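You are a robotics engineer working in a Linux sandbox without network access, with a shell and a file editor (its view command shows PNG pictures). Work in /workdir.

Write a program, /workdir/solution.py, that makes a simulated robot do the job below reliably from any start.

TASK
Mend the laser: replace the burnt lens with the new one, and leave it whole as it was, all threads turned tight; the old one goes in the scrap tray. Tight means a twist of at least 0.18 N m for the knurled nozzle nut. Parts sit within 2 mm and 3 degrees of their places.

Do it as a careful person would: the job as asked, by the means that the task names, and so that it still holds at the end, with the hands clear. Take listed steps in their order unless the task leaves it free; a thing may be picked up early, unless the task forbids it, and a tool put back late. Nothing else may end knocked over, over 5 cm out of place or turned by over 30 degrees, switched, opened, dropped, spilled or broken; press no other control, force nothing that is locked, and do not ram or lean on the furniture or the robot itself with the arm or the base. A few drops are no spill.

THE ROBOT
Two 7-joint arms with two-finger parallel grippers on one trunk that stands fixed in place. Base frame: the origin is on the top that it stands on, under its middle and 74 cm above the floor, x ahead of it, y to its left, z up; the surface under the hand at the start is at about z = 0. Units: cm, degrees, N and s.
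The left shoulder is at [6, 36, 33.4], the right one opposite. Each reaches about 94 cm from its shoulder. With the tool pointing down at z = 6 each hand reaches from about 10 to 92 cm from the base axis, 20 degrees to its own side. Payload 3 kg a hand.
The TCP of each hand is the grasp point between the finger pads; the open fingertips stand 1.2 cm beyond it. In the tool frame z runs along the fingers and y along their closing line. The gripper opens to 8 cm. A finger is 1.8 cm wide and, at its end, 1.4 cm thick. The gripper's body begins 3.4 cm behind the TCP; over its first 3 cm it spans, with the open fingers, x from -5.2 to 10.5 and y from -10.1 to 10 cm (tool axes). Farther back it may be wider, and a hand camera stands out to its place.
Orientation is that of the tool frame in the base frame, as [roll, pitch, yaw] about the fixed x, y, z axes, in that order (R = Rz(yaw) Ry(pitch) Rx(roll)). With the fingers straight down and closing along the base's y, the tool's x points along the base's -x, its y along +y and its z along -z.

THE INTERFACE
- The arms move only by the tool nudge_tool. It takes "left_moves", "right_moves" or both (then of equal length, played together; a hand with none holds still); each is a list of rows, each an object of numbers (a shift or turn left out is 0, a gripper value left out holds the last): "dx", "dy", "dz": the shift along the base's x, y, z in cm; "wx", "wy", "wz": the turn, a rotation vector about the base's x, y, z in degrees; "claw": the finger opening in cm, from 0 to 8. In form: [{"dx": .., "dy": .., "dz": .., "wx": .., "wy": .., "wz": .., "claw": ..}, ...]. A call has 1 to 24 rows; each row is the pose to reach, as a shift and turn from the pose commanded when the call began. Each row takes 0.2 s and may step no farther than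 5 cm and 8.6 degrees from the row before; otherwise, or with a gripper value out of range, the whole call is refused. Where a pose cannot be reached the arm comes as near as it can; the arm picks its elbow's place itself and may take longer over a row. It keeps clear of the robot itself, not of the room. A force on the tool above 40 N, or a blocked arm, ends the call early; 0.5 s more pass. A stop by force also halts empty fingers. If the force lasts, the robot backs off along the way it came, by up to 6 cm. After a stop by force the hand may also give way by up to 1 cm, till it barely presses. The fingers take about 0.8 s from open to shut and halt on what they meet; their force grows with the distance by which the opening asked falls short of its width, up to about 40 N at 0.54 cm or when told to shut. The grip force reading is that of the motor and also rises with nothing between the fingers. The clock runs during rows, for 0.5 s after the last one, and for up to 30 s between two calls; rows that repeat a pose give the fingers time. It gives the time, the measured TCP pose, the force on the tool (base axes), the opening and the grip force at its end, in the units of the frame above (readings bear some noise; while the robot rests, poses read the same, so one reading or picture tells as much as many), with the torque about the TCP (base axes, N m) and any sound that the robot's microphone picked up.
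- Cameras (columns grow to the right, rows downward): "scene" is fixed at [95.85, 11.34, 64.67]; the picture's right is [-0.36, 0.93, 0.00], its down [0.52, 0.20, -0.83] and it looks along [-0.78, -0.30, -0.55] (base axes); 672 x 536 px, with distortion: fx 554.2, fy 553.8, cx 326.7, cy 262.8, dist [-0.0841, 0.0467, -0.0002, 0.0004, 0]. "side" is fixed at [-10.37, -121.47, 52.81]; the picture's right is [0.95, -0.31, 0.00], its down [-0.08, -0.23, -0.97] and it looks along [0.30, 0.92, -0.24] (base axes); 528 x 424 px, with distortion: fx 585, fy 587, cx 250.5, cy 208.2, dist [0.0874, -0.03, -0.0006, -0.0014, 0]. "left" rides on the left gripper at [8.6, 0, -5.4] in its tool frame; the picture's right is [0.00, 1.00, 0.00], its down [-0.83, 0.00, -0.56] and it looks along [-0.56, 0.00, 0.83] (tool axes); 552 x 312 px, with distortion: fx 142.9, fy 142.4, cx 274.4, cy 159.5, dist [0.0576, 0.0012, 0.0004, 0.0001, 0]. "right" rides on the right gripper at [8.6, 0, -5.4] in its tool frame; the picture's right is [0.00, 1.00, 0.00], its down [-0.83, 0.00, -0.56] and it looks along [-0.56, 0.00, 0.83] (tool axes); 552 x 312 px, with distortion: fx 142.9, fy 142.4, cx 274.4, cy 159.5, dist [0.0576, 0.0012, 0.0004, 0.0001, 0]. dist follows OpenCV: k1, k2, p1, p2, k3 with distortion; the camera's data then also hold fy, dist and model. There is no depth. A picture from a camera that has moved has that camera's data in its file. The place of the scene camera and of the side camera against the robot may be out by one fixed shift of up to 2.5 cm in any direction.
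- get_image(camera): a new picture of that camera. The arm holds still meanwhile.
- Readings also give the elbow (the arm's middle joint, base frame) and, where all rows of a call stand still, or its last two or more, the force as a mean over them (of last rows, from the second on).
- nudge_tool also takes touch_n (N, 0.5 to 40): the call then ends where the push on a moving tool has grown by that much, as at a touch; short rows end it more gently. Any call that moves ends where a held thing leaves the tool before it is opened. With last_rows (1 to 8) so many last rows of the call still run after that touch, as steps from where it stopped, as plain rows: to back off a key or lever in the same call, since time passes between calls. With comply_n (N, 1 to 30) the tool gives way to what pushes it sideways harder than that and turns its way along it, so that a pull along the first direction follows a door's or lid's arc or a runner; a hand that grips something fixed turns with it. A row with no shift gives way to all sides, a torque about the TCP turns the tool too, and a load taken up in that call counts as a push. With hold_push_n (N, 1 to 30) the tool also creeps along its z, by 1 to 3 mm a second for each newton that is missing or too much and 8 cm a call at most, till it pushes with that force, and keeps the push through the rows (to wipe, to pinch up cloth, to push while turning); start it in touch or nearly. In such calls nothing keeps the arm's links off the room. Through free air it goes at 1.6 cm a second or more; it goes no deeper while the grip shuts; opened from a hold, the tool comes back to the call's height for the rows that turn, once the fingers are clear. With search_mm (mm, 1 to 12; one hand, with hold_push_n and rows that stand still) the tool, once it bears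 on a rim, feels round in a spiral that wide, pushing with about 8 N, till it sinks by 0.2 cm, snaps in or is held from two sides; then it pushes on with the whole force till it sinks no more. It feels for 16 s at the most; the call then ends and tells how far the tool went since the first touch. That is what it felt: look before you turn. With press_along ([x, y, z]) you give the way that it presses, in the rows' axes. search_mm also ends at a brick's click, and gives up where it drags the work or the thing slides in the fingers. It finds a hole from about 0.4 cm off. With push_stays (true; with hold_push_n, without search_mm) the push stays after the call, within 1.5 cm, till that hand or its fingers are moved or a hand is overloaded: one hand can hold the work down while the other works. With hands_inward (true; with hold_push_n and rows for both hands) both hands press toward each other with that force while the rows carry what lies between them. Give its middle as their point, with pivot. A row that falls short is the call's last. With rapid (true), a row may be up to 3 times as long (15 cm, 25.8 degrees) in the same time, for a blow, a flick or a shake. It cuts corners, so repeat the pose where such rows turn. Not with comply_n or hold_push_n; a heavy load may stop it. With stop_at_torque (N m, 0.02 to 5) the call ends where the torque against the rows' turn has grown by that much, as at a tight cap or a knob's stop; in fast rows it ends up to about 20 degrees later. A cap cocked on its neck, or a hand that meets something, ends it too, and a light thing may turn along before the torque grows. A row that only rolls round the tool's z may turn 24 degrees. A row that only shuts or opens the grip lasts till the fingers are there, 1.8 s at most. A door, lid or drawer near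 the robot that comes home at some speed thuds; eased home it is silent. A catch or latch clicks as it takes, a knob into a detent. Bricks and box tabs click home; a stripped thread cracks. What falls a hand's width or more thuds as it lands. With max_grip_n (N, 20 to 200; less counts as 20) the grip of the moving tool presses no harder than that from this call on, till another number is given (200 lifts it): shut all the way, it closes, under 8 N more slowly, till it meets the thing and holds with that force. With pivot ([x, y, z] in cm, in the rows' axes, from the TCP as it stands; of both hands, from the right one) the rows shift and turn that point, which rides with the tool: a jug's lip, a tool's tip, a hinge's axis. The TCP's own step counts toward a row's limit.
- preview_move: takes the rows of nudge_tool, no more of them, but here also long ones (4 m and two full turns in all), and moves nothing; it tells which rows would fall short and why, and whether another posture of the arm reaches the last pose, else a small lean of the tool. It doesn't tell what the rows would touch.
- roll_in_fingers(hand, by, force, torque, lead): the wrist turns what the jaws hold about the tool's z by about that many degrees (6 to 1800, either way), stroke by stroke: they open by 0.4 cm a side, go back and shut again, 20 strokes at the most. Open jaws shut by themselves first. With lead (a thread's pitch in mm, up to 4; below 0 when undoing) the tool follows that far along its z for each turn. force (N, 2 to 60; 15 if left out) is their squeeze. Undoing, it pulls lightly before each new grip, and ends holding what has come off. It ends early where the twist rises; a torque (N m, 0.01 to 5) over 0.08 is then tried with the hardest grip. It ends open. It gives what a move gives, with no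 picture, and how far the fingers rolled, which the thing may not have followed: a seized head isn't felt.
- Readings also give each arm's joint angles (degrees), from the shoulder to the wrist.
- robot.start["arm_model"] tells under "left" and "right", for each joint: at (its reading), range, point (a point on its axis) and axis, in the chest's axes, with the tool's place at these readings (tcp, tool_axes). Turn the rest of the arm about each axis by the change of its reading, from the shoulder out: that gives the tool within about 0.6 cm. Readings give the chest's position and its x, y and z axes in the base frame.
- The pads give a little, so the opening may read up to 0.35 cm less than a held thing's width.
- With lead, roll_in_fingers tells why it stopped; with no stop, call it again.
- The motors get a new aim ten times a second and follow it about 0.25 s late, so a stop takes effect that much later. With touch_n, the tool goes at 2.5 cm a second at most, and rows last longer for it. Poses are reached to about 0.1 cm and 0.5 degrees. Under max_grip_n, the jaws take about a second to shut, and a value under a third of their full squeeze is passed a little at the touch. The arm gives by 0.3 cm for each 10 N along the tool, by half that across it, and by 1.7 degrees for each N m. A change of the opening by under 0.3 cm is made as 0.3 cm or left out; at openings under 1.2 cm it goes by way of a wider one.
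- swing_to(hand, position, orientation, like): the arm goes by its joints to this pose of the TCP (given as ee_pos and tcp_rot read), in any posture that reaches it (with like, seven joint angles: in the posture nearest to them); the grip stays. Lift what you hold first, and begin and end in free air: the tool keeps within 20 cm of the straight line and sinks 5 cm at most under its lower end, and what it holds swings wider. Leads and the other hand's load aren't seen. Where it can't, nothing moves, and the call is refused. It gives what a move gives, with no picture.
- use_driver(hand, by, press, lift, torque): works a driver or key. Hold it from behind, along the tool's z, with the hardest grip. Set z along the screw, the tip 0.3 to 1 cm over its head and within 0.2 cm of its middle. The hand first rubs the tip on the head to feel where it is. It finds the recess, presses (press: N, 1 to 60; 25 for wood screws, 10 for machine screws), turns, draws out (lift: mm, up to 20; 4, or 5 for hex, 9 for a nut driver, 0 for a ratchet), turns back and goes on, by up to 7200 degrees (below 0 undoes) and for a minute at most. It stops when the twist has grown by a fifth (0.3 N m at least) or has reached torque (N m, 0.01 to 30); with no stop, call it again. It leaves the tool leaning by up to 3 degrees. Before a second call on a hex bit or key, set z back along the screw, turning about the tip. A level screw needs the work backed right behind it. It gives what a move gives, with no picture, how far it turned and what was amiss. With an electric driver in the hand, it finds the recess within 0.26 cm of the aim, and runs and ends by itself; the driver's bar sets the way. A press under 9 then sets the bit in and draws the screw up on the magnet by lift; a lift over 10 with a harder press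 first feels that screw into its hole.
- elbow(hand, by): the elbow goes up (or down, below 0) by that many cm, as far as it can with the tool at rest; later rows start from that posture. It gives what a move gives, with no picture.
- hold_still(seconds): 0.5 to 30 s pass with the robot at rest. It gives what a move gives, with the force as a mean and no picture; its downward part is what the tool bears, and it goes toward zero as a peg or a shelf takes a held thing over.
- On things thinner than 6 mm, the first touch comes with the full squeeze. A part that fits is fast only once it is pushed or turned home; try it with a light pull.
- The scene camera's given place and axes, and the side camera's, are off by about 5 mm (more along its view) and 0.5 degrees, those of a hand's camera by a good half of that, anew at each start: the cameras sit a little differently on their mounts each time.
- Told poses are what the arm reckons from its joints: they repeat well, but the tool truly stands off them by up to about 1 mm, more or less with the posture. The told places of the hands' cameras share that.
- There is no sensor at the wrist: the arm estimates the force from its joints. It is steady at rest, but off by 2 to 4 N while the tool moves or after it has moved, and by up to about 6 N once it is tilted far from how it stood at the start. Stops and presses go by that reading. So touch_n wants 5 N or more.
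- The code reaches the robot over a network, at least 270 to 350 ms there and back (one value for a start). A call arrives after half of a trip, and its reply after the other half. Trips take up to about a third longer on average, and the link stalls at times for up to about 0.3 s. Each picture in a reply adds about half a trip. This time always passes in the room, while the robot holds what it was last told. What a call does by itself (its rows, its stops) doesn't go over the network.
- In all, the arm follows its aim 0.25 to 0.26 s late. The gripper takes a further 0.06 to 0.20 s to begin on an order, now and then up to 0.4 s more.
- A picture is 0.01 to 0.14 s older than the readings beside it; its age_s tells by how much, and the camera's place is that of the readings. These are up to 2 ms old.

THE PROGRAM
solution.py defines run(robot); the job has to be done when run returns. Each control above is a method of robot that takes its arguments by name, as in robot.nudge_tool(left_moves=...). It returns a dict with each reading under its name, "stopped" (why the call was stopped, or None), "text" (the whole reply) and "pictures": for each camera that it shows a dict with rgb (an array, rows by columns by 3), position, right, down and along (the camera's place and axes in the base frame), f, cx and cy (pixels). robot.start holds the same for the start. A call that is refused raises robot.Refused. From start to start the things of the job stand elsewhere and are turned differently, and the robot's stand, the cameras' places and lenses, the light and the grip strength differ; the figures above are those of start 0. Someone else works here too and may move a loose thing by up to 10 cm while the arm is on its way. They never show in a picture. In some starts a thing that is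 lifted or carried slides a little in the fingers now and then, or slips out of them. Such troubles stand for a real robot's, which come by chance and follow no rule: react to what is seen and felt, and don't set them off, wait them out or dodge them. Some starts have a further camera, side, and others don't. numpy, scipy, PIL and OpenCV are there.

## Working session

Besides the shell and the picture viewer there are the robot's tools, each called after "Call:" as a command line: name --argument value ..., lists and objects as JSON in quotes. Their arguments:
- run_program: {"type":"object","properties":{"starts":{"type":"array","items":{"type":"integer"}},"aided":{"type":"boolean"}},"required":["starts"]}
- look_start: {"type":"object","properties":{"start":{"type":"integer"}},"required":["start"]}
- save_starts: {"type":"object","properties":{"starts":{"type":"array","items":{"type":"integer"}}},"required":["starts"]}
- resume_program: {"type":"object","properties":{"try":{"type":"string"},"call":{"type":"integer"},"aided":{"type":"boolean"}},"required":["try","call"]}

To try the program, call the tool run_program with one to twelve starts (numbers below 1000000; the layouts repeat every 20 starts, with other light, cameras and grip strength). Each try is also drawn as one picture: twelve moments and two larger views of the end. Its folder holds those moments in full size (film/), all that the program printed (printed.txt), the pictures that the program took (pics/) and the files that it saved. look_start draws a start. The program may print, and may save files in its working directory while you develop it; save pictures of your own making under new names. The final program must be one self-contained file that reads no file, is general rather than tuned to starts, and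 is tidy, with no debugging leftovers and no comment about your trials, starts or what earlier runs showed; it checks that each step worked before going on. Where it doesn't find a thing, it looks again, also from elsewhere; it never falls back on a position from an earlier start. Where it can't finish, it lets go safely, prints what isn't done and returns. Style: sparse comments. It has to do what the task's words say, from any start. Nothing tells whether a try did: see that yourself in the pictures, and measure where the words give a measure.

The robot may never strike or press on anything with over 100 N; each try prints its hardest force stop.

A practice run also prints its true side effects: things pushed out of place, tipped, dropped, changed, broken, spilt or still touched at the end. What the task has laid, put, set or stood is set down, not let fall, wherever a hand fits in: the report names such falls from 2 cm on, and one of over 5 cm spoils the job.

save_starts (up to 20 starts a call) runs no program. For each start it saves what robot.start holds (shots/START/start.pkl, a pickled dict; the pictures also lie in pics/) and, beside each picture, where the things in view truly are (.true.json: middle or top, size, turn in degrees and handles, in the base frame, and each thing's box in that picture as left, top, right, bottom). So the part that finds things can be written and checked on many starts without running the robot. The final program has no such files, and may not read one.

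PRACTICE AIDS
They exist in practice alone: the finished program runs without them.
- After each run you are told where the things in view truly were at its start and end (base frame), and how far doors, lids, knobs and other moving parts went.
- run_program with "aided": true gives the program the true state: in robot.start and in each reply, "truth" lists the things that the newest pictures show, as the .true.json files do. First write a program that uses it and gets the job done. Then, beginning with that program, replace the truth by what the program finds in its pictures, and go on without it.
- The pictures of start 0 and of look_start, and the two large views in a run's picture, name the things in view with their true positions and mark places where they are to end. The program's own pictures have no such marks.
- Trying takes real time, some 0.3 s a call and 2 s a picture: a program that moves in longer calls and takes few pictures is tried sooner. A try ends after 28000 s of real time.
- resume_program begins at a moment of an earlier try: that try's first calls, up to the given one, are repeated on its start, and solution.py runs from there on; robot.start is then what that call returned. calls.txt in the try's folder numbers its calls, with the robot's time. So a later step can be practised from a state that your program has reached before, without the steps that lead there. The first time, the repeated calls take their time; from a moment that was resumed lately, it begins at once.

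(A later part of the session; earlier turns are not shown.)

```bash
cd /workdir; sed -n 400,770p src/f_job.py
```

```text
            self.note_fitted([part])

    def grip(self, part, least_width):
        arm = self.arm
        arm.close()
        if not least_width < arm.opening < part.kind.width + 0.25:
            raise Mishap(f"the fingers missed the {part.name}")
        self.note_held(part)

    def note_held(self, part):
        arm, kind = self.arm, part.kind
        arm.part, arm.held, arm.width = part, inv(arm.tool) @ part.pose, arm.opening
        if kind.round and arm.holds_squarely():
            waist = apply(arm.held, (0, 0, kind.waist)) * (1, 0, 1)
            arm.held = pose(waist, (0, 180 - righting_lean(arm.held), 0)) @ pose((0, 0, -kind.waist))

    def head_grip(self, part):
        """The tool's pose at a fitted part: across the head, clear of the studs, for lens and ring."""
        across = 0 if part.kind in (NUT, PLATE) else 90
        point = apply(self.head @ part.place, (0, 0, part.kind.grip_z))
        if part.kind is NUT:
            point[2] = ABOVE_NOZZLE
        return self.handiest(point, yaw_of(self.head) + across + np.array([0, 180]))

    def descend_onto(self, goal):
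        arm = self.arm
        arm.move(raised(goal, 0.5), 0.5, touch_n=8)
        arm.move(goal, 0.15, touch_n=6)
        arm.settle(goal, 0.08)

    def approach_fitted(self, part):
        goal = self.head_grip(part)
        self.map_room()
        self.arm.spread(NUT_OPENING if part.kind is NUT else part.kind.width + 1.2)
        self.travel(raised(goal, part.pose[2, 3] + part.kind.height + 3.2 - goal[2, 3]))
        self.descend_onto(goal)

    def take_out(self, part):
        arm = self.arm
        self.approach_fitted(part)
        if part.kind is NUT:
            self.unscrew(part)
        else:
            self.grip(part, part.kind.width - 0.35)
        part.fitted = False
        arm.move(raised(arm.tool, part.entry + (0.3 if part.kind is NUT else 1.8)), 0.4, touch_n=15)

    def unscrew(self, nut):
        arm = self.arm
        for rise in np.arange(1, 20) * PITCH * arm.STROKE / 360:
            arm.regrip(1, ABOVE_NOZZLE)
            arm.stroke(arm.STROKE)
            if rise > 0.9 * THREAD_DEPTH:
                nut.pose = raised(self.head @ nut.place, THREAD_DEPTH)
                self.note_held(nut)
                if arm.pulls_free(1.0):
                    return
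        raise GiveUp("a nut does not come off")

    def grips(self, part):
        """Ways to take a loose part, as (cost, tool pose, width); the cheapest set it upright."""
        kind, axis, waist = part.kind, part.pose[:3, 2], part.waist()
        body = apply(part.pose, skin(kind.solids, 0.5))
        habit = yaw_of(self.head) + 90 if kind.round else yaw_of(part.pose)
        for lean in (0, -12, MIN_LEAN, 12, 25, 40, 55):
            for yaw in np.arange(0, 360, 10) + (habit if tilt_of(part.pose) < 5 else yaw_of(part.pose)):
                T = tool_pose(waist, yaw, lean)
                width, needed = kind.width, righting_lean(inv(T) @ part.pose)
                cost = 0.08 * abs(needed - np.clip(needed, MIN_LEAN, 60)) + 3 * (abs(needed) > 5)
                if abs(T[:3, 1] @ axis) > 0.25:
                    if not kind.round:
                        continue
                    width, cost = 2 * abs((body - waist) @ T[:3, 1]).max(), 14
                cost += 0.01 * abs(lean) + 0.002 * abs(wrap(2 * (yaw - habit))) + 2 * abs(T[:3, 1] @ axis)
                depth = (kind.grip_z - kind.waist) * abs(T[:3, 2] @ axis)
                T = T @ pose((0, 0, -depth))
                lift = max(0.12 - apply(T, self.hand_points(width))[:, 2].min(), 0)
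                for shallower in (0, 0.5) if waist[2] > 2.8 or depth + lift < 0.6 else (0,):
                    grip = raised(T, lift) @ pose((0, 0, -shallower))
                    if min(s.distance(apply(inv(grip), body)).min() for s in PALM + HAND_CAMERA) > 0.15:
                        yield cost + 2 * shallower, grip, width

    def plan_pick(self, part):
        """A clear, reachable grip and the opening for it, or None."""
        self.map_room(part)
        options = []
        for cost, T, width in self.grips(part):
            cost += self.awkwardness(T) + 4 * sum(alike(T, other) for other in part.grips_tried)
            if cost == np.inf:
                continue
            palm = min(self.room.clearance(apply(raised(T, dz), HAND_SKIN)) for dz in (0, 2, 4.5, 8))
            for opening in (width + 1.5, width + 0.6) if palm > 0.25 else ():
                tips = min(self.room.clearance(apply(raised(T, dz), skin(fingers(opening), 0.6)))
                           for dz in (0, 1.5, 3))
                if tips > 0.1:
                    options.append((cost - min(palm, 2.5) - 1.5 * min(tips, 1) - opening + width, T, opening))
        return self.first_reachable(options, 4)

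    def pick_up(self, part):
        arm, kind = self.arm, part.kind
        for looked_again in (False, True):
            plan = self.plan_pick(part)
            if plan is None:
                return False
            goal, opening = plan
            part.grips_tried.append(goal)
            expected = part.pose
            top = apply(expected, skin(kind.solids))[:, 2].max()
            arm.spread(opening)
            self.travel(raised(goal, top + 2.8 - goal[2, 3]))
            if not part.stands() or self.follow(part) or looked_again:
                break
            self.hunt(part)
        self.descend_onto(part.pose @ inv(expected) @ goal)
        self.grip(part, kind.width - 0.35 if part.stands() else 1.2)
        part.grips_tried.clear()
        arm.move(raised(arm.tool, 3), 0.5, touch_n=15)
        return True

    # ---- putting things down

    def setting_pose(self, lean):
        """The tool's pose that sets its load down at the origin, and how far the load then falls."""
        arm = self.arm
        T = tool_pose((0, 0, 0), 0, lean)
        load = apply(T @ arm.held, skin(arm.part.kind.solids, 0.5))[:, 2].min()
        lowest = min(apply(T, self.hand_points(arm.opening))[:, 2].min(), load)
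        waist = apply(T @ arm.held, (0, 0, arm.part.kind.waist))
        return pose((-waist[0], -waist[1], -lowest)) @ T, load - lowest

    def plan_spot(self, part, arms, lean):
        """A tool pose that sets the held part on bare table, where arms can take it again."""
        arm, steep = self.arm, lean > 45
        setting = self.setting_pose(lean)[0]
        spots = grid(np.arange(10, 58, 2), np.arange(-44, 45, 2), 0)
        spots = spots[self.room.clearance(spots[:, None] + circle(1.5, 0.5, 8)) > 2]
        cost = norm((spots - arm.tool[:3, 3])[:, :2], axis=1) + 3 * np.maximum(19 - norm(spots, axis=1), 0)
        for a in arms:
            cost += 6 * np.maximum((40 if steep else 35) - a.radius(spots), 0)
            cost += 6 * np.maximum(a.radius(spots) - 68, 0)
            cost += 3 * np.maximum(28 - self.other(a).radius(spots), 0)
        for thing in (self.lens, self.tray):
            if thing is not part and not thing.fitted:
                apart = norm(spots - thing.pose[:3, 3], axis=1)
                cost += 3 * np.maximum((15 if part is self.plate else 10) - apart, 0)
        hands = [apply(setting, self.hand_points(part.kind.width + 1.5))]
        hands += [apply(tool_pose((0, 0, part.kind.grip_z), 0, again), self.hand_points(8)[:-1:2])
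                  for again in ([0, MIN_LEAN] if steep else [0])]
        points = np.vstack(hands)
        options = []
        for yaw in yaw_of(arm.tool) + np.arange(-180, 180, 20):
            inward = abs(wrap(yaw - np.array([arm.bearing(spot) for spot in spots])))
            some = np.nonzero((inward < 45) | (not steep))[0]
            some = some[np.argsort(cost[some])[:150]]
            room = self.room.clearance(spots[some, None] + apply(upright((0, 0, 0), yaw), points[::2]), wary=True)
            for i, clear in zip(some[room > 1.0], room[room > 1.0]):
                T = upright(spots[i], yaw) @ setting
                turn = 0.3 * inward[i] if steep else 0.08 * abs(arm.wrist_turn(T)[0])
                options.append((cost[i] - 6 * min(clear, 2.8) + turn + 6 * self.awkwardness(T), T))
        return self.first_reachable(options, 3, 12)

    def set_down(self, part, goal, opening):
        arm = self.arm
        arm.move(raised(goal, 1.5), 0.5, touch_n=8)
        if arm.lower(goal, beyond=0.6) > 1.3:
            raise Mishap(f"something is under the {part.name}")
        part.pose = arm.tool @ arm.held
        arm.open(opening)
        arm.move(raised(arm.tool, max(part.kind.height - part.kind.grip_z + 2.5, 4.5)), 1.5)

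    def park(self, part, arms=None):
        """Set the held part on the table, leaning to right it; tells whether it then stands."""
        arm = self.arm
        self.map_room(part)
        lean = present = righting_lean(inv(arm.tool))
        if arm.holds_squarely():
            lean = np.clip(righting_lean(arm.held), MIN_LEAN, 66)
            while lean > 45 and self.setting_pose(lean)[1] > 0.9:
                lean -= 2
        plan = self.plan_spot(part, arms or [arm], lean) or self.plan_spot(part, [arm], present)
        if plan is None:
            raise GiveUp(f"there is no room to set the {part.name} down")
        level = tilt_of(plan[0] @ arm.held) < 3 and arm.holds_squarely()
        self.travel(raised(plan[0], 3))
        self.set_down(part, plan[0], part.kind.width + 1.5)
        if level:
            part.pose = upright(part.pose[:3, 3] * (1, 1, 0), yaw_of(part.pose))
        if not (level and self.follow(part) or self.examine(part, part.waist())):
            self.hunt(part)
        return tilt_of(part.pose) < 10

    def scrap(self, part):
        carrier = min(self.arms, key=lambda arm: abs(arm.radius(self.tray.pose[:3, 3]) - 58))
        if part.fitted and carrier.radius(self.head[:3, 3]) < 32:
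            self.take(part, self.main)
            self.park(part, self.arms)
            return False
        self.use(carrier)
        self.hunt_tray()
        return self.take(part, carrier) and self.discard(part)

    def plan_discard(self):
        arm = self.arm
        self.map_room(self.burnt)
        points = self.hand_points(BURNT.width + 0.7)
        options = []
        for lean in (0, 12, -12):
            for yaw in yaw_of(self.tray.pose) + np.arange(0, 360, 15):
                for shift in grid((-1.5, 0, 1.5), (-1.5, 0, 1.5), TRAY_FLOOR):
                    T = upright(apply(self.tray.pose, shift), yaw) @ pose(turn=(0, lean, 0)) @ inv(arm.held)
                    T = raised(T, 2.6 * np.sin(np.radians(abs(lean))))
                    room = self.room.clearance(apply(raised(T, 1.2), points))
                    if room > 0.4:
                        turn = abs(arm.wrist_turn(T)[0])
                        options.append((0.15 * abs(lean) + 0.6 * self.awkwardness(T) - 2 * room
                                        + 0.2 * norm(shift) + 0.003 * turn, T))
        plan = self.first_reachable(options, 4)
        if plan is None:
            raise Mishap("there is no clear way into the scrap tray")
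        return plan[0]

    def discard(self, part):
        arm, tray = self.arm, self.tray
        if tilt_of(arm.held) < 155 or not arm.holds_squarely():
            self.park(part)
            return False
        for _ in range(4):
            goal, expected = self.plan_discard(), tray.pose
            self.travel(raised(goal, 4))
            if not self.find_tray([self.look()]):
                self.park(part)
                self.hunt_tray()
                return False
            if norm((tray.pose - expected)[:3, 3]) < 1.0:
                break
        else:
            raise Mishap("the scrap tray keeps being elsewhere")
        self.set_down(part, goal, part.kind.width + 0.7)
        part.pose = upright(np.r_[part.pose[:2, 3], TRAY_FLOOR])
        if not self.follow(part):
            self.hunt(part)
        x, y, z = apply(inv(tray.pose), part.waist())
        return abs(x) < 4 and abs(y) < 5 and z < 2

    # ---- rebuilding

    def install(self, part):
        arm = self.arm
        if not arm.holds_upright():
            self.park(part)
            return False
        place = self.head @ part.place
        if part.kind.round:
            place = upright(place[:3, 3], yaw_of(arm.tool if part.kind is NUT else self.head_grip(part)))
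        if arm.wrist_turn(place @ inv(arm.held))[1] < 15:
            place = place @ upright((0, 0, 0), 180)
        rest = THREAD_DEPTH if part.kind is NUT else 0.0
        self.map_room(part)
        self.travel(raised(place @ inv(arm.held), part.entry + 1.8))
        if part.kind is NUT:
            arm.roll(arm.wind_up_angle(-1))
            place = upright(place[:3, 3], yaw_of(arm.tool))
        for attempt in range(3):
            self.measure_grip(part)
            if not arm.holds_upright():
                self.park(part)
                return False
            goal = tool_pose((place @ inv(arm.held))[:3, 3], yaw_of(place @ inv(arm.held)))
            arm.settle(raised(goal, part.entry + 0.3))
            gap = arm.lower(raised(goal, rest))
            if gap > 0.22:
                gap = arm.feel_in(raised(goal, rest), 2 + attempt)
                gap = arm.lower(raised(arm.tool, -gap)) if gap > 0.22 else gap
            if gap <= 0.22:
                break
            arm.move(raised(goal, part.entry + 1.8), 0.5)
        else:
            raise Mishap(f"the {part.name} does not go into its place")
        if part.kind is NUT:
            self.screw_on(part)
        else:
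            arm.open(part.kind.width + 1.0)
        self.note_fitted([part])
        arm.move(raised(arm.tool, part.kind.height - part.kind.grip_z + 3.2), 1.0)
        if part.kind is NUT:
            arm.roll(arm.wrist_turn(self.head_grip(part))[0])
        if not self.is_seated(part, self.look()):
            raise Mishap(f"the {part.name} does not sit right")
        return True

    def screw_on(self, nut):
        arm = self.arm
        for _ in range(3):
            arm.nudge([{"dz": -0.1}])
            start = arm.tool
            arm.stroke(-arm.STROKE)
            if not arm.pulls_free(0.5):
                break
            arm.roll(arm.wind_up_angle(-1))
            arm.lower(start)
        else:
            raise Mishap("the nut's thread does not catch")
        arm.open(NUT_OPENING)
        self.note_fitted([nut])
        arm.settle(tool_pose(self.head_grip(nut)[:3, 3], yaw_of(arm.tool)), 0.06)
        idle = []
        for _ in range(int(360 * THREAD_DEPTH / PITCH / arm.STROKE) - 1):
            arm.regrip(-1, ABOVE_NOZZLE)
            idle.append(arm.twist())
            arm.stroke(-arm.STROKE, stop_at_torque=3 * TIGHT)
            idle.append(arm.twist())
        nut.idle_twist = np.median(idle)
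        self.tighten(nut)

    def tighten(self, nut):
        """Turn on in short steps until the nut keeps withstanding the twist as the pads creep round it."""
        arm, withstood = self.arm, []
        for _ in range(5):
            arm.regrip(-1, ABOVE_NOZZLE)
            for _ in range(int(arm.STROKE / 20)):
                arm.stroke(-20, step=11)
                withstood.append(arm.twist() - nut.idle_twist >= TIGHT)
                if sum(withstood[-7:]) >= 3:
                    arm.open(NUT_OPENING)
                    return
        raise GiveUp("a nut does not come tight")

    def finish(self, nut):
        """The first nut is tried again, since the second may have eased it."""
        if not nut.fitted:
            self.refit(nut)
            return False
        self.approach_fitted(nut)
        self.tighten(nut)
        self.arm.move(raised(self.arm.tool, 7), 1.5)
        self.arm.roll(self.arm.wrist_turn(self.head_grip(nut))[0])
        view = self.look()
        for part in self.nuts + [self.plate]:
            if not self.is_seated(part, view):
                raise GiveUp(f"the {part.name} does not sit right")
        return True

    def let_go(self):
        arm = self.arm
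        if arm.holding():
            with suppress(Mishap, GiveUp):
                self.park(arm.part)
        still_held, arm.part = arm.holding(), None
        if still_held:
            arm.slide(raised(arm.tool, 1.3 - arm.tool[2, 3]), 0.5, touch_n=8)
        arm.open(min(arm.opening + 0.7, 8))
        arm.slide(raised(arm.tool, 4), 2.0)
        with suppress(Mishap):
            self.withdraw()


def run(robot):
    job = Job(robot)
    steps = job.steps()
    try:
        while steps:
            job.persist(*steps[0][1:])
            del steps[0]
        print("The lens is replaced and the head is whole and tight.")
    except (GiveUp, robot.Refused) as trouble:
        print(f"Stopped: {trouble}. Not done: " + "; ".join(step[0] for step in steps))
    with suppress(robot.Refused):
        job.let_go()
```

```bash
cd /workdir; cat src/z_debug.py; cat dev.py ed.py /tmp/c.sh; ls runs | tail -30; nproc
```

```text
# ======== development wrapper
import pickle, time, traceback, sys
np.set_printoptions(precision=2, suppress=True, linewidth=200)
LOG = open('log.txt', 'w'); CALLS = open('calls.pkl', 'wb'); STATE = {'n': 0, 'truth': None, 'clock': 0, 'k': 0}
def log(*a):
    print(f"[{STATE['clock']:.0f}|{STATE['k']}]", *a, file=LOG, flush=True)
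def where():
    f = sys._getframe(2); out = []
    while f and len(out) < 3:
        if f.f_code.co_name not in ('nudge', 'slide', 'fly', 'call', '_call', 'g', '<lambda>'): out.append(f.f_code.co_name)
        f = f.f_back
    return '<'.join(out)
_c0 = Arm.call
def _call(self, name, **kw):
    w = where(); before = (self.tool, self.reading('joint angles'))
    try: _c0(self, name, **kw)
    finally:
        pickle.dump((self.side, name, kw, before, self.tool, self.reading('joint angles'), self.reading('elbow'), self.stopped), CALLS); CALLS.flush()
        STATE['k'] += 1
        r = self.readings; STATE['clock'] = r['clock']; T = self.tool
        extra = [l for l in r['text'].split('\n') if not l.startswith(('left_', 'right_', 'left j', 'right j', 'chest', 'clock', 'stopped', 'head pan', 'stops so far'))]
        log('  ', self.side[0], w, T[:3, 3], 'yaw %.1f tilt %.1f' % (wrap(yaw_of(T)), 180 - tilt_of(T)), 'F', self.reading('contact_force'), 'Tz', self.reading('wrist_torque')[2], 'w', self.opening, 'g', self.reading('gripper_force'), 'q1,3,7', *[round(self.reading('joint angles')[i]) for i in (0, 2, 6)], 'el', np.round(self.reading('elbow')).astype(int), (self.stopped or '').split('; the commanded')[0][:110], extra or '')
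Arm.call = _call
_cf = Arm.can_follow
def can_follow(self, w):
    ok = _cf(self, w); STATE['k'] += 1
    log('   preview', self.side[0], w[-1][:3, 3], 'yaw %.0f tilt %.0f' % (wrap(yaw_of(w[-1])), 180 - tilt_of(w[-1])), ok); return ok
Arm.can_follow = can_follow
def look(self):
    reply = self.robot.get_image(camera=self.side); STATE['k'] += 1
    p = reply['pictures'][self.side]; STATE['n'] += 1; STATE['truth'] = reply.get('truth')
    pickle.dump(dict(picture=p, tool=self.tool, mount=self.camera.mount.copy(), side=self.side, parts=[(q.pose, q.fitted) for q in STATE['job'].parts], tag=STATE.get('tag'), opening=self.opening, error=self.camera.error, table=self.camera.table, held=self.held, truth=reply.get('truth'), part=self.part and self.part.name, where=where(), head=STATE['job'].head), open(f"v{STATE['n']:03d}.pkl", 'wb'))
    self.learn_bias(np.array(p['position']))
    T = camera_pose(p) @ inv(self.camera.mount)
    log('look', STATE['n'], where(), 'lag', T[:3, 3] - self.tool[:3, 3], *[f'true held {apply(inv(T), c)} tilt {ti}' for c, _, ti in (tru(self.part.name) if self.part else []) if norm(apply(inv(T), c)) < 4])
    return View(p, self.camera, self.opening)
Arm.look = look
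def tru(name):
    key = {'nozzle nut': 'knurled nozzle nut', 'new lens': 'lens'}.get(name, name)
    return [(t['centre'], t['yaw'], t['tilt']) for t in (STATE['truth'] or []) if t['name'] == key and 'centre' in t] or ''
_fit = fit
def fit(views, pieces, start, *a, **k):
    f = _fit(views, pieces, start, *a, **k); d = inv(start) @ f.pose; w = where()
    if not w.startswith(('attempt', '<listcomp><follow', 'follow')):
        log('   fit', w, 'at', (f.pose @ pieces[0][1])[:3, 3], 'd', d[:3, 3], turn_between(np.eye(4), d), 'support %.2f' % f.support, *(['cam', views[0].camera.error] if k.get('calibrate') else []))
    return f
_fl = fit_lying
def fit_lying(views, kind, centre, things):
    f = _fl(views, kind, centre, things); log('   lying', centre, '->', apply(f.pose, (0, 0, kind.height / 2)), 'tilt %.0f support %.2f' % (tilt_of(f.pose), f.support)); return f
_search = search
def search(*a, **k):
    T, s = _search(*a, **k); log('   search', T[:3, 3], 'yaw %.0f score %.2f' % (yaw_of(T), s)); return T, s
def spy(name):
    f = getattr(Job, name)
    def g(self, *a, **k):
        part = next((x for x in a if isinstance(x, Part)), None); nm = part.name if part else ''
        if name in ('take', 'recover', 'hunt', 'relay'): log('==', name, nm)
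        t = time.process_time(); r = f(self, *a, **k)
        if name in ('measure_grip', 'follow', 'is_seated', 'examine'):
            log('->', name, nm, r, *(['held', self.arm.held[:3, 3], 'tilt %.1f' % (180 - tilt_of(self.arm.held))] if name == 'measure_grip' else [part.pose[:3, 3]] if part.pose is not None else []), tru(nm))
        if name.startswith('plan'): log('->', name, nm, r is not None, 'cpu %.1f' % (time.process_time() - t))
        return r
    setattr(Job, name, g)
for n_ in ('take', 'recover', 'hunt', 'measure_grip', 'follow', 'examine', 'is_seated', 'plan_pick', 'plan_spot', 'plan_discard'): spy(n_)
_init = Job.__init__
def init(self, robot): _init(self, robot); STATE['job'] = self
Job.__init__ = init
_print = print
def print(*a, **k):
    if 'file' not in k: log('!!', *a)
    _print(*a, **k)
import sys,pickle,glob,time,json
src=''.join(open(f).read() for f in sorted(glob.glob('/workdir/src/[a-d]_*.py')))
exec(src)
np.set_printoptions(precision=3,suppress=True,linewidth=200)
MOUNT=np.eye(4); a_=np.arctan2(0.56,0.8285)
MOUNT[:3]=np.array([[0,1,0],[-np.cos(a_),0,-np.sin(a_)],[-np.sin(a_),0,np.cos(a_)],[8.6,0,-5.4]]).T
def mkview(run,name,cam,opening=8.0,side='left'):
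    d=pickle.load(open(f'/workdir/runs/{run}/{name}.pkl','rb')); p=d['pictures'][side]
    T=np.eye(4); T[:3]=np.array([p[k] for k in ("right","down","along","position")]).T
    v=View(p,cam,T@inv(MOUNT),opening); v.truth=d.get('truth'); v.raw=p['rgb']; return v
def overlay(v,pieces,T,others=(),sc=4,pad=14,box=None):
    P,D=visible_outline(v,pieces,T,others); uv=v.project(apply(T,P))
    lo=np.maximum(uv.min(0)-pad,0).astype(int); hi=np.minimum(uv.max(0)+pad,v.size).astype(int)
    if box is not None: lo,hi=np.array(box[:2]),np.array(box[2:])
    im=v.raw[lo[1]:hi[1],lo[0]:hi[0],::-1].copy()
    im[~v.open[lo[1]:hi[1],lo[0]:hi[0]],2]+=20
    im=cv2.resize(im,None,fx=sc,fy=sc,interpolation=cv2.INTER_CUBIC)
    for u in (uv-lo+0.5)*sc-0.5: cv2.circle(im,tuple(np.rint(u).astype(int)),1,(0,0,255),-1)
    return im
def tile(ims,cols,out='/workdir/v/m.png'):
    h=max(i.shape[0] for i in ims); w=max(i.shape[1] for i in ims)
    ims=[np.pad(i,((0,h-i.shape[0]),(0,w-i.shape[1]),(0,0))) for i in ims]
    while len(ims)%cols: ims.append(ims[0]*0)
    cv2.imwrite(out,np.vstack([np.hstack(ims[k:k+cols]) for k in range(0,len(ims),cols)]))
def lv(run,n,cam=None):
    d=pickle.load(open(f'/workdir/runs/{run}/v{n:03d}.pkl','rb'))
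    if cam is None:
        cam=Camera(d.get('mount',MOUNT)); cam.error=np.array(d['error']); cam.table=d['table']
    v=View(d['picture'],cam,d['opening']); v.raw=d['picture']['rgb']; v.d=d; v.truth=d['truth']; return v
def show(vs,cols=2,sc=1.5,box=None):
    ims=[]
    for v in vs:
        im=v.raw[...,::-1]
        if box: im=im[box[1]:box[3],box[0]:box[2]]
        ims.append(cv2.resize(np.ascontiguousarray(im),None,fx=sc,fy=sc,interpolation=cv2.INTER_CUBIC))
    tile(ims,cols)
import os
KINDS=[NUT,NUT,PLATE,RING,BURNT,LENS]; NAMES=['knurled nozzle nut']*2+['gas nozzle','pressure ring','burnt lens','lens']
def cases(pattern='016_start*'):
    out=[]
    for run in sorted(glob.glob('/workdir/runs/'+pattern)):
        run=os.path.basename(run); C={}
        for f in sorted(glob.glob(f'/workdir/runs/{run}/v*.pkl')):
            d=pickle.load(open(f,'rb'))
            if d.get('tag'):
                c=C.setdefault(d['tag'][0],dict(run=run,idx=d['tag'][0],drop=[],over=[],close=[]))
                c[d['tag'][1]].append(int(f[-7:-4])); c['head']=d['head']
                if d['tag'][1]=='close':
                    c['parts']=d['parts']; p=d['parts'][c['idx']][0][:3,3]+(0,0,KINDS[c['idx']].height/2)
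                    ts=[t for t in d['truth'] if t['name']==NAMES[c['idx']]]
                    if ts and 'centre' not in c:
                        t=min(ts,key=lambda t:norm(t['centre']-p)); c['centre']=np.array(t['centre']); c['tilt']=t['tilt']
        out+=[c for c in C.values() if 'centre' in c]
    return out
def crop(v,p,r=3.8,size=150):
    uv=v.project(p); h=int(np.clip(r*v.focal[0]/apply(inv(v.frame()),p)[2],8,80)); u=np.rint(uv).astype(int)
    im=np.pad(v.raw[...,::-1],((200,200),(200,200),(0,0)))[u[1]+200-h:u[1]+200+h,u[0]+200-h:u[0]+200+h]
    return cv2.resize(np.ascontiguousarray(im),(size,size),interpolation=cv2.INTER_CUBIC) if im.size else np.zeros((size,size,3),np.uint8)
def sub(f,a,b,c=1):
    f={'a':'src/a_head.py','b':'src/b_shapes.py','c':'src/c_vision.py','d':'src/d_room.py','e':'src/e_arm.py','f':'src/f_job.py','z':'src/z_debug.py'}.get(f,f)
    s=open(f).read(); assert s.count(a)>=1,(f,a)
    if c==1: assert s.count(a)==1,('many',f,a)
    open(f,'w').write(s.replace(a,b))
#!/bin/bash
# run, first call, last call, width
awk -v a=$2 -v b=$3 '{s=$1; sub(/.*\|/,"",s); sub(/\].*/,"",s); if (s+0>=a && s+0<=b) print}' /workdir/runs/$1/log.txt | grep -v 'preview.*False\|straighten\|ghten<tr\|\] look \|settle<\|<genexpr>\|roll<swivel\|travel<overviews\|preview' | sed -e 's/ Tz [-0-9.]*//' -e 's/ g [0-9.]* / /' -e 's/(the readings are from.*//' -e 's/stopped in row/row/' -e 's/the force on the tool//' -e 's/ el \[[^]]*\]//' -e 's/^\[[0-9]*|/[/' -e 's/  */ /g' -e 's/ q1,3,7 [-0-9]* [-0-9]* [-0-9]*//' -e 's/ changed by as much as was asked/ touch/' -e 's/ (left hand)//' -e 's/ (right hand)//' | cut -c1-${4:-200}
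022_start6
022_start7
022_start8
022_start9
023_start0
024_start0
024_start11
024_start12
024_start13
024_start15
024_start16
024_start17
024_start19
024_start2
024_start3
024_start4
024_start5
025_start0
026_start100
026_start101
026_start103
026_start104
026_start106
026_start107
026_start108
026_start109
026_start110
026_start114
026_start115
026_start118
2
```

```bash
cd /workdir; for s in 100 101 106 108 109 114 115 118; do echo "=== $s"; grep -n '!!\|==' runs/026_start$s/log.txt | sed -e 's/^[0-9]*://' | cut -c1-110 | awk '{printf "%s ; ", $0} END{print ""}' | sed -e 's/\[[0-9]*|/[/g' | cut -c1-2200; done
```

```text
=== 100
[21] == hunt new lens ; [33] == take nozzle nut ; [57] !! Trying again: the nozzle nut slipped. ; [57] == recover nozzle nut ; [60] == hunt nozzle nut ; [76] == take nozzle nut ; [86] !! INJECT nozzle nut ; [87] !! Trying again: the nozzle nut slipped. ; [87] == recover nozzle nut ; [90] == hunt nozzle nut ; [105] == take nozzle nut ; [134] == take nozzle nut ; [143] !! Trying again: the nozzle nut slipped. ; [143] == recover nozzle nut ; [145] == hunt nozzle nut ; [160] == take nozzle nut ; [176] !! INJECT nozzle nut ; [177] !! Trying again: the nozzle nut slipped. ; [177] == recover nozzle nut ; [179] == hunt nozzle nut ; [193] == take nozzle nut ; [224] == take nozzle nut ; [246] == take nozzle nut ; [273] == take nozzle nut ; [295] == take nozzle nut ; [319] == take nozzle nut ; [343] == take nozzle nut ; [368] == take nozzle nut ; [390] == take nozzle nut ; [416] == take nozzle nut ; [439] == take nozzle nut ; [464] !! Stopped: the nozzle nut could not be handled. Not done: take off the nozzle nut; take off the noz ; 
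=== 101
[20] == hunt new lens ; [35] == take nozzle nut ; [67] == take nozzle nut ; [101] == take gas nozzle ; [117] == take pressure ring ; [152] == take burnt lens ; [169] == take new lens ; [202] == take new lens ; [224] == take pressure ring ; [237] !! INJECT pressure ring ; [238] !! Trying again: the pressure ring slipped. ; [238] == recover pressure ring ; [240] == hunt pressure ring ; [256] == take pressure ring ; [280] == take gas nozzle ; [293] !! INJECT gas nozzle ; [294] !! Trying again: the gas nozzle slipped. ; [294] == recover gas nozzle ; [296] == hunt gas nozzle ; [391] == take gas nozzle ; [399] !! Trying again: the left hand met something. ; [399] == recover gas nozzle ; [401] == hunt gas nozzle ; [417] == take gas nozzle ; [421] !! Trying again: the left hand met something. ; [421] == recover gas nozzle ; [423] == hunt gas nozzle ; [439] == take gas nozzle ; [446] !! Trying again: the left hand met something. ; [446] == recover gas nozzle ; [448] == hunt gas nozzle ; [464] == take gas nozzle ; [468] !! Trying again: the left hand met something. ; [468] == recover gas nozzle ; [470] == hunt gas nozzle ; [486] == take gas nozzle ; [493] !! Stopped: the left hand met something. Not done: fit the gas nozzle; fit the nozzle nut; fit the n ; 
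=== 106
[22] == hunt new lens ; [35] == take nozzle nut ; [63] !! INJECT nozzle nut ; [64] !! Trying again: the nozzle nut slipped. ; [64] == recover nozzle nut ; [66] == hunt nozzle nut ; [82] == take nozzle nut ; [114] == take gas nozzle ; [126] !! INJECT gas nozzle ; [127] !! Trying again: the gas nozzle slipped. ; [127] == recover gas nozzle ; [129] == hunt gas nozzle ; [425] !! Trying again: the right hand met something. ; [425] == recover gas nozzle ; [427] == hunt gas nozzle ; [687] !! Stopped: the gas nozzle is nowhere to be seen. Not done: take off the gas nozzle; take off the p ; 
=== 108
[33] == hunt new lens ; [44] == take nozzle nut ; [68] !! INJECT nozzle nut ; [69] !! Trying again: the nozzle nut slipped. ; [69] == recover nozzle nut ; [71] == hunt nozzle nut ; [88] == take nozzle nut ; [119] == take nozzle nut ; [151] == take nozzle nut ; [182] == take nozzle nut ; [212] == take nozzle nut ; [244] == take nozzle nut ; [275] == take nozzle nut ; [306] == take nozzle nut ; [338] == take nozzle nut ; [372] == take nozzle nut ; [406] == take nozzle nut ; [437] == take nozzle nut ; [468] == take nozzle nut ; [498] == take nozzle nut ; [528] == take nozzle nut ; [558] !! Stopped: the nozzle nut could not be handled. Not done: take off the nozzle nut; take off the no ; 
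=== 109
[20] == hunt new lens ; [33] == take nozzle nut ; [57] !! INJECT nozzle nut ; [58] !! Trying again: the nozzle nut slipped. ; [58] == recover nozzle nut ; [61] == hunt nozzle nut ; [74] == take nozzle nut ; [108] == take nozzle nut ; [135] !! INJECT nozzle nut ; [136] !! Trying again: the nozzle nut slipped. ; [136] == recover nozzle nut ; [138] == hunt nozzle nut ; [151] == take nozzle nut ; [175] == take nozzle nut ; [203] == take nozzle nut ; [227] == take nozzle nut ; [252] == take nozzle nut ; [261] !! Trying again: the fingers missed the nozzle nut. ; [261] == recover nozzle nut ; [263] == hunt nozzle nut ; [278] == take nozzle nut ; [288] !! Trying again: the fingers missed the nozzle nut. ; [288] == recover nozzle nut ; [290] == hunt nozzle nut ; [304] == take nozzle nut ; [328] == take nozzle nut ; [339] !! Trying again: the fingers missed the nozzle nut. ; [339] == recover nozzle nut ; [341] == hunt nozzle nut ; [355] == take nozzle nut ; [392] == take nozzle nut ; [416] == take nozzle nut ; [441] == take nozzle nut ; [466] == take nozzle nut ; [491] == take nozzle nut ; [516] == take nozzle nut ; [543] == hunt nozzle nut ; [557] !! Stopped: the nozzle nut could not be handled. Not done: take off the nozzle nut; take off the ga ; 
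=== 114
[20] == hunt new lens ; [33] == take nozzle nut ; [64] == take nozzle nut ; [94] !! INJECT nozzle nut ; [95] !! Trying again: the nozzle nut slipped. ; [95] == recover nozzle nut ; [97] == hunt nozzle nut ; [111] == take gas nozzle ; [128] == take pressure ring ; [161] == take burnt lens ; [169] !! INJECT burnt lens ; [170] !! Trying again: the burnt lens slipped. ; [170] == recover burnt lens ; [173] == hunt burnt lens ; [194] == take burnt lens ; [211] == take new lens ; [246] == take pressure ring ; [257] !! INJECT pressure ring ; [258] !! Trying again: the pressure ring slipped. ; [258] == recover pressure ring ; [260] == hunt pressure ring ; [274] == take pressure ring ; [294] == take gas nozzle ; [313] == take nozzle nut ; [370] == take nozzle nut ; [384] !! INJECT nozzle nut ; [385] !! Trying again: the nozzle nut slipped. ; [385] == recover nozzle nut ; [387] == hunt nozzle nut ; [402] == take nozzle nut ; [413] !! INJECT nozzle nut ; [414] !! Trying again: the nozzle nut slipped. ; [414] == recover nozzle nut ; [417] == hunt nozzle nut ; [446] == take nozzle nut ; [473] == take nozzle nut ; [499] == take nozzle nut ; [525] == take nozzle nut ; [552] == take nozzle nut ; [578] == take nozzle nut ; [603] == take nozzle nut ; [629] == take nozzle nut ; [655] == take nozzle nut ; [681] == take nozzle nut ; [708] == take nozzle nut ; [734] == take nozzle nut ; [760] == take nozzle nut ; [786] == take nozzle nut ; [812] !! Stopped: the nozzle nut could not be handled. Not done: fit the nozzle nut; check the nuts ; 
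=== 115
[20] == hunt new lens ; [32] == take nozzle nut ; [64] == take nozzle nut ; [99] == take gas nozzle ; [120] == take pressure ring ; [154] == take burnt lens ; [180] == take new lens ; [195] !! INJECT new lens ; [196] !! Trying again: the new lens slipped. ; [196] == recover new lens ; [198] == hunt new lens ; [216] == take new lens ; [239] == take new lens ; [255] !! INJECT new lens ; [272] == take pressure ring ; [283] !! INJECT pressure ring ; [284] !! Trying again: the pressure ring slipped. ; [284] == recover pressure ring ; [286] == hunt pressure ring ; [300] == take pressure ring ; [324] == take pressure ring ; [346] == take pressure ring ; [369] == take pressure ring ; [391] == take pressure ring ; [413] == take pressure ring ; [437] == take pressure ring ; [463] == take pressure ring ; [485] == take pressure ring ; [508] == take pressure ring ; [518] !! INJECT pressure ring ; [519] !! Trying again: the pressure ring slipped. ; [519] == recover pressure ring ; [521] == hunt pressure ring ; [554] == take pressure ring ; [580] == take pressure ring ; [602] == take pressure ring ; [624] == take pressure ring ; [655] == take pressure ring ; [678] !! Stopped: the pressure ring could not be handled. Not done: fit the pressure ring; fit the gas no ; 
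=== 118
[21] == hunt new lens ; [33] == take nozzle nut ; [56] !! INJECT nozzle nut ; [57] !! Trying again: the nozzle nut slipped. ; [57] == recover nozzle nut ; [59] == hunt nozzle nut ; [76] == take nozzle nut ; [111] !! Trying again: the left hand fell short. ; [111] == recover nozzle nut ; [113] == take nozzle nut ; [137] == take nozzle nut ; [266] == take nozzle nut ; [292] == take nozzle nut ; [305] !! Trying again: the nozzle nut slipped. ; [305] == recover nozzle nut ; [307] == hunt nozzle nut ; [325] !! Trying again: the left hand fell short. ; [325] == recover nozzle nut ; [327] == hunt nozzle nut ; [345] !! Trying again: the left hand fell short. ; [345] == recover nozzle nut ; [347] == hunt nozzle nut ; [365] !! Trying again: the left hand fell short. ; [365] == recover nozzle nut ; [367] == hunt nozzle nut ; [385] !! Stopped: the left hand fell short. Not done: take off the nozzle nut; take off the nozzle nut; ta ; 
```

```bash
cd /workdir; echo 101; /tmp/c.sh 026_start101 294 425 190 | grep -v 'fly\|move<travel\|travel<' | head -70
```

```text
101
[294] !! Trying again: the gas nozzle slipped.
[294] == recover gas nozzle
[295] l open<recover<persist [27.95 -3.8 15.88] yaw -0.1 tilt 0.2 F [1.3, 0.6, -0.2] w 4.16 
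[296] l recover<persist<run [27.94 -3.78 19.82] yaw -0.1 tilt 0.2 F [1.4, 0.2, -1.7] w 4.16 
[296] == hunt gas nozzle
[309] lying [42.17 4.94 2.6 ] -> [41.99 4.93 1.71] tilt 112 support 0.25
[309] -> examine gas nozzle False [27.95 -3.82 0. ] [([41.0, 4.8, 3.9], -95.0, 56)]
[320] lying [ 51.38 -16.5 2.6 ] -> [ 51.23 -16.59 3.01] tilt 0 support 0.28
[320] -> examine gas nozzle False [27.95 -3.82 0. ] [([41.0, 4.8, 3.9], -95.0, 56)]
[331] lying [27.1 23.3 2.6] -> [26.43 23.32 1.71] tilt 112 support 0.00
[331] lying [24.75 26.5 2.6 ] -> [24.73 25.9 1.71] tilt 112 support 0.00
[331] -> examine gas nozzle False [27.95 -3.82 0. ] [([41.0, 4.8, 3.9], -95.0, 56)]
[343] -> examine gas nozzle False [27.95 -3.82 0. ] [([41.0, 4.8, 3.9], -95.0, 56)]
[361] -> examine gas nozzle False [27.95 -3.82 0. ] [([41.0, 4.8, 3.9], -95.0, 56)]
[371] -> examine gas nozzle False [27.95 -3.82 0. ] [([39.9, 5.0, 3.8], -100.0, 60)]
[377] l move<sidestep<travel [55.14 -9.26 27.61] yaw -107.9 tilt 1.0 F [0.1, 0.6, -0.9] w 4.15 ['hardest press of base, trunk or arm so far: 41 N']
[378] l move<sidestep<travel [55.32 -9.13 29.56] yaw -107.9 tilt 0.4 F [0.1, 0.7, -1.3] w 4.16 ['hardest press of base, trunk or arm so far: 41 N']
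[391] lying [35.38 6.5 2.6 ] -> [35.13 6.72 1.71] tilt 112 support 0.73
[391] -> examine gas nozzle True [37.75 5.75 2.84] [([35.1, 6.6, 1.7], -110.0, 112)]
[391] == take gas nozzle
[392] -> plan_pick gas nozzle True cpu 0.2
[393] l open<spread<pick_up [34.45 6.17 9.55] yaw 148.4 tilt 0.3 F [-0.2, -0.3, -0.8] w 4.66 ['hardest press of base, trunk or arm so far: 41 N']
[398] l move<descend_onto<pick_up [35.53 6.58 6.59] yaw -10.3 tilt 0.3 F [-0.1, -0.1, 1.4] w 4.66 row 5: touch ['hardest press of base, trunk or arm so far: 41 N']
[399] l move<descend_onto<pick_up [35.47 6.61 6.58] yaw -10.3 tilt 0.4 F [-1.3, 0.5, 0.2] w 4.66 row 2: touch ['hardest press of base, trunk or arm so far: 41 N']
[399] !! Trying again: the left hand met something.
[399] == recover gas nozzle
[400] l open<recover<persist [35.5 6.61 6.59] yaw -10.2 tilt 0.3 F [-0.7, 1.0, -0.1] w 4.66 ['hardest press of base, trunk or arm so far: 41 N']
[401] l recover<persist<run [35.52 6.61 10.54] yaw -10.2 tilt 0.3 F [-0.8, 0.1, -1.4] w 4.66 ['hardest press of base, trunk or arm so far: 41 N']
[401] == hunt gas nozzle
[417] lying [31.53 4.64 8. ] -> [31.51 5.15 7.91] tilt 113 support 0.22
[417] lying [35.4 6.6 2.6] -> [35.15 6.68 1.71] tilt 112 support 0.70
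[417] -> examine gas nozzle True [37.77 5.72 2.84] [([35.1, 6.6, 1.7], -110.0, 112)]
[417] == take gas nozzle
[418] -> plan_pick gas nozzle True cpu 0.2
[420] l move<descend_onto<pick_up [35.52 6.53 6.58] yaw 169.9 tilt 0.2 F [0.1, 0.1, 1.8] w 4.66 row 5: touch ['hardest press of base, trunk or arm so far: 41 N']
[421] l move<descend_onto<pick_up [35.5 6.52 6.58] yaw 169.9 tilt 0.2 F [-0.3, -0.1, 1.8] w 4.67 row 2: touch ['hardest press of base, trunk or arm so far: 41 N']
[421] !! Trying again: the left hand met something.
[421] == recover gas nozzle
[422] l open<recover<persist [35.51 6.53 6.59] yaw 169.9 tilt 0.1 F [-0.7, 0.2, 1.5] w 4.67 ['hardest press of base, trunk or arm so far: 41 N']
[423] l recover<persist<run [35.51 6.52 10.6 ] yaw 169.9 tilt 0.1 F [0.5, -1.2, -0.7] w 4.66 ['hardest press of base, trunk or arm so far: 41 N']
[423] == hunt gas nozzle
```

```bash
cd /workdir; grep -n 'hardest' runs/026_start101/log.txt | head -2 | cut -c1-330; /tmp/c.sh 026_start101 284 310 200; /tmp/c.sh 026_start101 362 378 200; grep 'look' runs/026_start101/log.txt | awk -F'|' '{split($2,a,"]"); if (a[1]>296 && a[1]<312) print}' | cut -c1-60; grep -i 'head\b' runs/026_start101/log.txt | head -2; grep 'fit calibrate' runs/026_start101/log.txt | cut -c1-150
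```

```text
410:[704|341]    l roll<swivel<close_views [67.09 38.45 14.32] yaw -154.1 tilt 0.2 F [0.6, 0.6, -0.5] Tz 0.12 w 4.16 g 0.1 q1,3,7 -39 39 -138 el [26 46 57] stopped in row 6 (left hand): the arm was blocked (forearm on something outside) ['the left forearm leant on something, up to 58 N', 'hardest press of base, trunk or arm so f
411:[705|342]    l straighten<swivel<close_views [67.19 38.56 14.38] yaw -154.0 tilt 0.1 F [-0.1, 1.2, 0.2] Tz 0.11 w 4.16 g 0.1 q1,3,7 -22 20 -148 el [27 41 58]  ['hardest press of base, trunk or arm so far: 41 N']
[284] l move<travel<pick_up [36.09 10.09 13.86] yaw 0.3 tilt 0.1 F [0.7, -0.2, -0.2] w 4.67 
[286] l move<travel<pick_up [36.14 10.11 8.8 ] yaw 0.2 tilt 0.0 F [-0.1, 0.5, 0.6] w 4.67 
[287] -> follow gas nozzle True [36.08 10.09 0. ] [([36.0, 9.9, 3.0], -90.0, 0)]
[288] l move<descend_onto<pick_up [36.09 10.08 3.38] yaw 0.2 tilt 0.0 F [0.8, 1.2, 0.6] w 4.67 
[289] l move<descend_onto<pick_up [36.12 10.06 2.96] yaw -0.3 tilt 0.0 F [-0.3, 0.0, 1.3] w 4.67 
[291] l close<grip<pick_up [36.03 10.11 2.85] yaw -0.3 tilt 0.1 F [0.7, -0.6, 0.0] w 3.16 
[292] l move<pick_up<take [36. 10.07 5.89] yaw -0.3 tilt 0.0 F [0.4, 0.4, -4.7] w 3.16 
[293] l move<travel<install [36.03 10.11 15.91] yaw -0.3 tilt 0.1 F [0.3, 0.6, -3.2] w 3.16 
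[293] !! INJECT gas nozzle
[294] l move<travel<install [27.95 -3.82 15.89] yaw -0.1 tilt 0.4 F [1.2, 0.0, -0.3] w 4.16 
[294] !! Trying again: the gas nozzle slipped.
[294] == recover gas nozzle
[295] l open<recover<persist [27.95 -3.8 15.88] yaw -0.1 tilt 0.2 F [1.3, 0.6, -0.2] w 4.16 
[296] l recover<persist<run [27.94 -3.78 19.82] yaw -0.1 tilt 0.2 F [1.4, 0.2, -1.7] w 4.16 
[296] == hunt gas nozzle
[303] l move<travel<close_views [32.71 0.37 21.84] yaw -82.9 tilt 0.3 F [0.0, -0.2, -0.3] w 4.16 
[304] l move<travel<close_views [36.5 5.01 12.6 ] yaw 29.7 tilt 0.4 F [-0.1, 1.5, 0.9] w 4.16 
[309] lying [42.17 4.94 2.6 ] -> [41.99 4.93 1.71] tilt 112 support 0.25
[309] -> examine gas nozzle False [27.95 -3.82 0. ] [([41.0, 4.8, 3.9], -95.0, 56)]
[363] l move<travel<close_views [67.84 4.21 18.64] yaw -72.8 tilt 0.1 F [0.2, 0.0, 0.2] w 4.16 ['hardest press of base, trunk or arm so far: 41 N']
[364] l move<travel<close_views [68.55 6.45 11.07] yaw 49.9 tilt 0.2 F [0.9, 1.4, 1.3] w 4.16 ['hardest press of base, trunk or arm so far: 41 N']
[371] -> examine gas nozzle False [27.95 -3.82 0. ] [([39.9, 5.0, 3.8], -100.0, 60)]
[377] l move<sidestep<travel [55.14 -9.26 27.61] yaw -107.9 tilt 1.0 F [0.1, 0.6, -0.9] w 4.15 ['hardest press of base, trunk or arm so far: 41 N']
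[378] l move<sidestep<travel [55.32 -9.13 29.56] yaw -107.9 tilt 0.4 F [0.1, 0.7, -1.3] w 4.16 ['hardest press of base, trunk or arm so far: 41 N']
[611|299] look 34 look<overviews<seek lag [-0.02 -0.02 -0.03
[614|301] look 35 look<overviews<seek lag [ 0.04 -0.    0.04
[624|305] look 36 look<close_views<examine lag [-0.01  0.01 
[626|307] look 37 look<close_views<examine lag [ 0.01  0.02 
[629|309] look 38 look<close_views<examine lag [0.   0.01 0.
[22|14]    fit calibrate<survey<persist at [26.04 -5.87 -0.  ] d [ 0.14 -0.03  0.  ] [ 0.  0. -0.] support 0.93 cam [-0.06  0.19  0.46  0.64 -0.01  0.
[31|20]    fit calibrate<survey<persist at [26.04 -5.87 -0.  ] d [0. 0. 0.] [0.  0.  0.2] support 0.88 cam [-0.08  0.15  0.46  0.56  0.06 -0.15]
```

```bash
cd /workdir; /tmp/c.sh 026_start106 120 260 170 | grep -v 'move<sidestep' | head -48; grep 'fit calibrate' runs/026_start106/log.txt | tail -1 | cut -c1-150
```

```text
[120] l move<descend_onto<approach_fitted [ 30.92 -10.98 12.42] yaw 179.9 tilt 0.1 F [-0.2, -3.7, -0.8] w 4.36 
[121] l move<descend_onto<approach_fitted [ 30.91 -10.91 11.89] yaw -179.6 tilt 0.1 F [-1.5, -1.9, 1.8] w 4.36 
[123] l close<grip<take_out [ 30.91 -10.93 11.91] yaw 179.9 tilt 0.1 F [-0.9, -1.6, 1.6] w 3.16 
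[124] l move<take_out<take [ 30.92 -10.94 15.83] yaw 179.9 tilt 0.0 F [-0.3, -1.6, -2.4] w 3.16 
[125] -> plan_spot gas nozzle True cpu 0.5
[126] l move<travel<park [ 30.92 -10.92 15.95] yaw 179.9 tilt 0.0 F [0.7, -1.5, -2.1] w 3.16 
[126] !! INJECT gas nozzle
[127] l move<travel<park [ 32.31 -16.31 15.96] yaw 150.7 tilt 0.2 F [-0.7, -1.2, 1.0] w 4.16 
[127] !! Trying again: the gas nozzle slipped.
[127] == recover gas nozzle
[128] l open<recover<persist [ 32.29 -16.28 15.95] yaw 151.0 tilt 0.3 F [-0.9, -0.8, 1.1] w 4.16 
[129] l recover<persist<run [ 32.25 -16.28 19.99] yaw 151.0 tilt 0.3 F [0.0, -0.8, -1.1] w 4.16 
[129] == hunt gas nozzle
[137] l move<travel<close_views [ 36.41 -16.14 21.76] yaw -89.5 tilt 0.3 F [0.3, -2.1, -0.8] w 4.16 
[138] l move<travel<close_views [ 40.76 -15.68 12.61] yaw 18.9 tilt 0.4 F [-0.8, -2.7, 1.1] w 4.16 
[145] lying [ 46.1 -15.8 2.6] -> [ 45.82 -15.7 3.01] tilt 0 support 0.26
[145] lying [ 42.43 -16.39 6.5 ] -> [ 42.48 -16.51 6.22] tilt 119 support 0.29
[145] -> examine gas nozzle False [ 32.31 -16.31 0. ] [([46.4, -16.5, 2.7], -117.0, 142)]
[147] l move<travel<close_views [ 41.5 -15.45 14.43] yaw -100.6 tilt 0.3 F [0.5, -1.8, -1.3] w 4.16 
[148] l move<travel<close_views [ 42.37 -15.24 16.14] yaw 20.5 tilt 0.2 F [-0.2, -1.7, 0.0] w 4.16 
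[155] lying [ 45.83 -15.5 2.6 ] -> [ 45.25 -15.11 1.71] tilt 112 support 0.32
[155] -> examine gas nozzle False [ 32.31 -16.31 0. ] [([46.4, -16.5, 2.7], -117.0, 142)]
[157] l move<travel<close_views [ 41.08 -20.29 14.61] yaw -103.2 tilt 0.1 F [-0.1, -1.3, -0.3] w 4.16 
[158] l move<travel<close_views [ 39.62 -25.4 13.1 ] yaw 13.9 tilt 0.1 F [1.4, -1.6, -1.7] w 4.16 
[160] l move<travel<close_views [ 39.57 -25.32 11.03] yaw 13.8 tilt 0.3 F [1.5, -1.1, -1.6] w 4.16 
[166] -> examine gas nozzle False [ 32.31 -16.31 0. ] [([46.4, -16.5, 2.7], -117.0, 142)]
[168] l move<travel<close_views [ 39.53 -25.26 14.14] yaw 133.3 tilt 0.0 F [0.6, -0.2, -0.2] w 4.16 
[169] l move<travel<close_views [ 40.76 -17.65 14.17] yaw -102.1 tilt 0.2 F [1.2, -1.1, -0.3] w 4.16 
[170] l move<travel<close_views [ 41.17 -10.16 14.11] yaw 22.6 tilt 0.4 F [2.5, -2.5, 0.8] w 4.16 
[172] l move<travel<close_views [ 41.15 -10.1 12.53] yaw 22.6 tilt 0.0 F [-0.1, -2.7, 1.2] w 4.16 
[178] lying [ 51.12 -10.38 2.6 ] -> [ 50.38 -10.58 1.71] tilt 112 support 0.32
[178] -> examine gas nozzle False [ 32.31 -16.31 0. ] [([46.4, -16.5, 2.7], -117.0, 142)]
[193] l move<travel<close_views [ 33.12 -15.42 24.6 ] yaw -92.0 tilt 0.0 F [1.3, 0.5, -0.3] w 4.16 
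[194] l move<travel<close_views [ 42.97 -15.22 17.06] yaw 20.8 tilt 0.1 F [-1.1, -2.6, -1.3] w 4.16 
[201] lying [ 45.75 -15.5 2.6 ] -> [ 45.25 -15.22 3.01] tilt 0 support 0.31
[201] -> examine gas nozzle False [ 32.31 -16.31 0. ] [([46.4, -16.5, 2.7], -117.0, 142)]
[203] l move<travel<close_views [ 41.59 -14.96 16.38] yaw -100.2 tilt 0.5 F [0.0, -1.5, 0.8] w 4.16 
[204] l move<travel<close_views [ 40.59 -14.65 15.42] yaw 19.3 tilt 0.2 F [2.4, -1.9, -0.2] w 4.16 
[211] lying [ 45.25 -15.5 2.6 ] -> [ 45.03 -14.82 1.71] tilt 112 support 0.31
[211] lying [ 42.83 -16.09 6.8 ] -> [ 42.68 -16.01 6.93] tilt 10 support 0.31
[211] -> examine gas nozzle False [ 32.31 -16.31 0. ] [([46.4, -16.5, 2.7], -117.0, 142)]
[220] l move<travel<close_views [45.07 0.48 23.98] yaw -72.3 tilt 0.4 F [1.1, -0.2, 0.1] w 4.16 
[221] l move<travel<close_views [ 43.45 -11.12 16.05] yaw 23.3 tilt 0.1 F [1.5, -1.9, 0.4] w 4.16 
[228] lying [ 46. -15.17 2.6 ] -> [ 45.87 -15.37 3.02] tilt 0 support 0.32
[228] -> examine gas nozzle False [ 32.31 -16.31 0. ] [([46.4, -16.5, 2.7], -117.0, 142)]
[236] l move<travel<close_views [51.16 -8.59 30.04] yaw -74.3 tilt 0.4 F [-0.5, -1.4, 1.1] w 4.16 
[237] l move<travel<close_views [56.35 9.42 26.12] yaw 47.0 tilt 0.2 F [0.7, -1.3, -0.9] w 4.16 
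[243] -> examine gas nozzle False [ 32.31 -16.31 0. ] [([46.4, -16.5, 2.7], -117.0, 142)]
[33|22]    fit calibrate<survey<persist at [ 30.92 -10.92  -0.  ] d [ 0.  0. -0.] [ 0.   -0.    0.19] support 0.85 cam [-0.18  0.23 -0.47  0.22  0.23 
```

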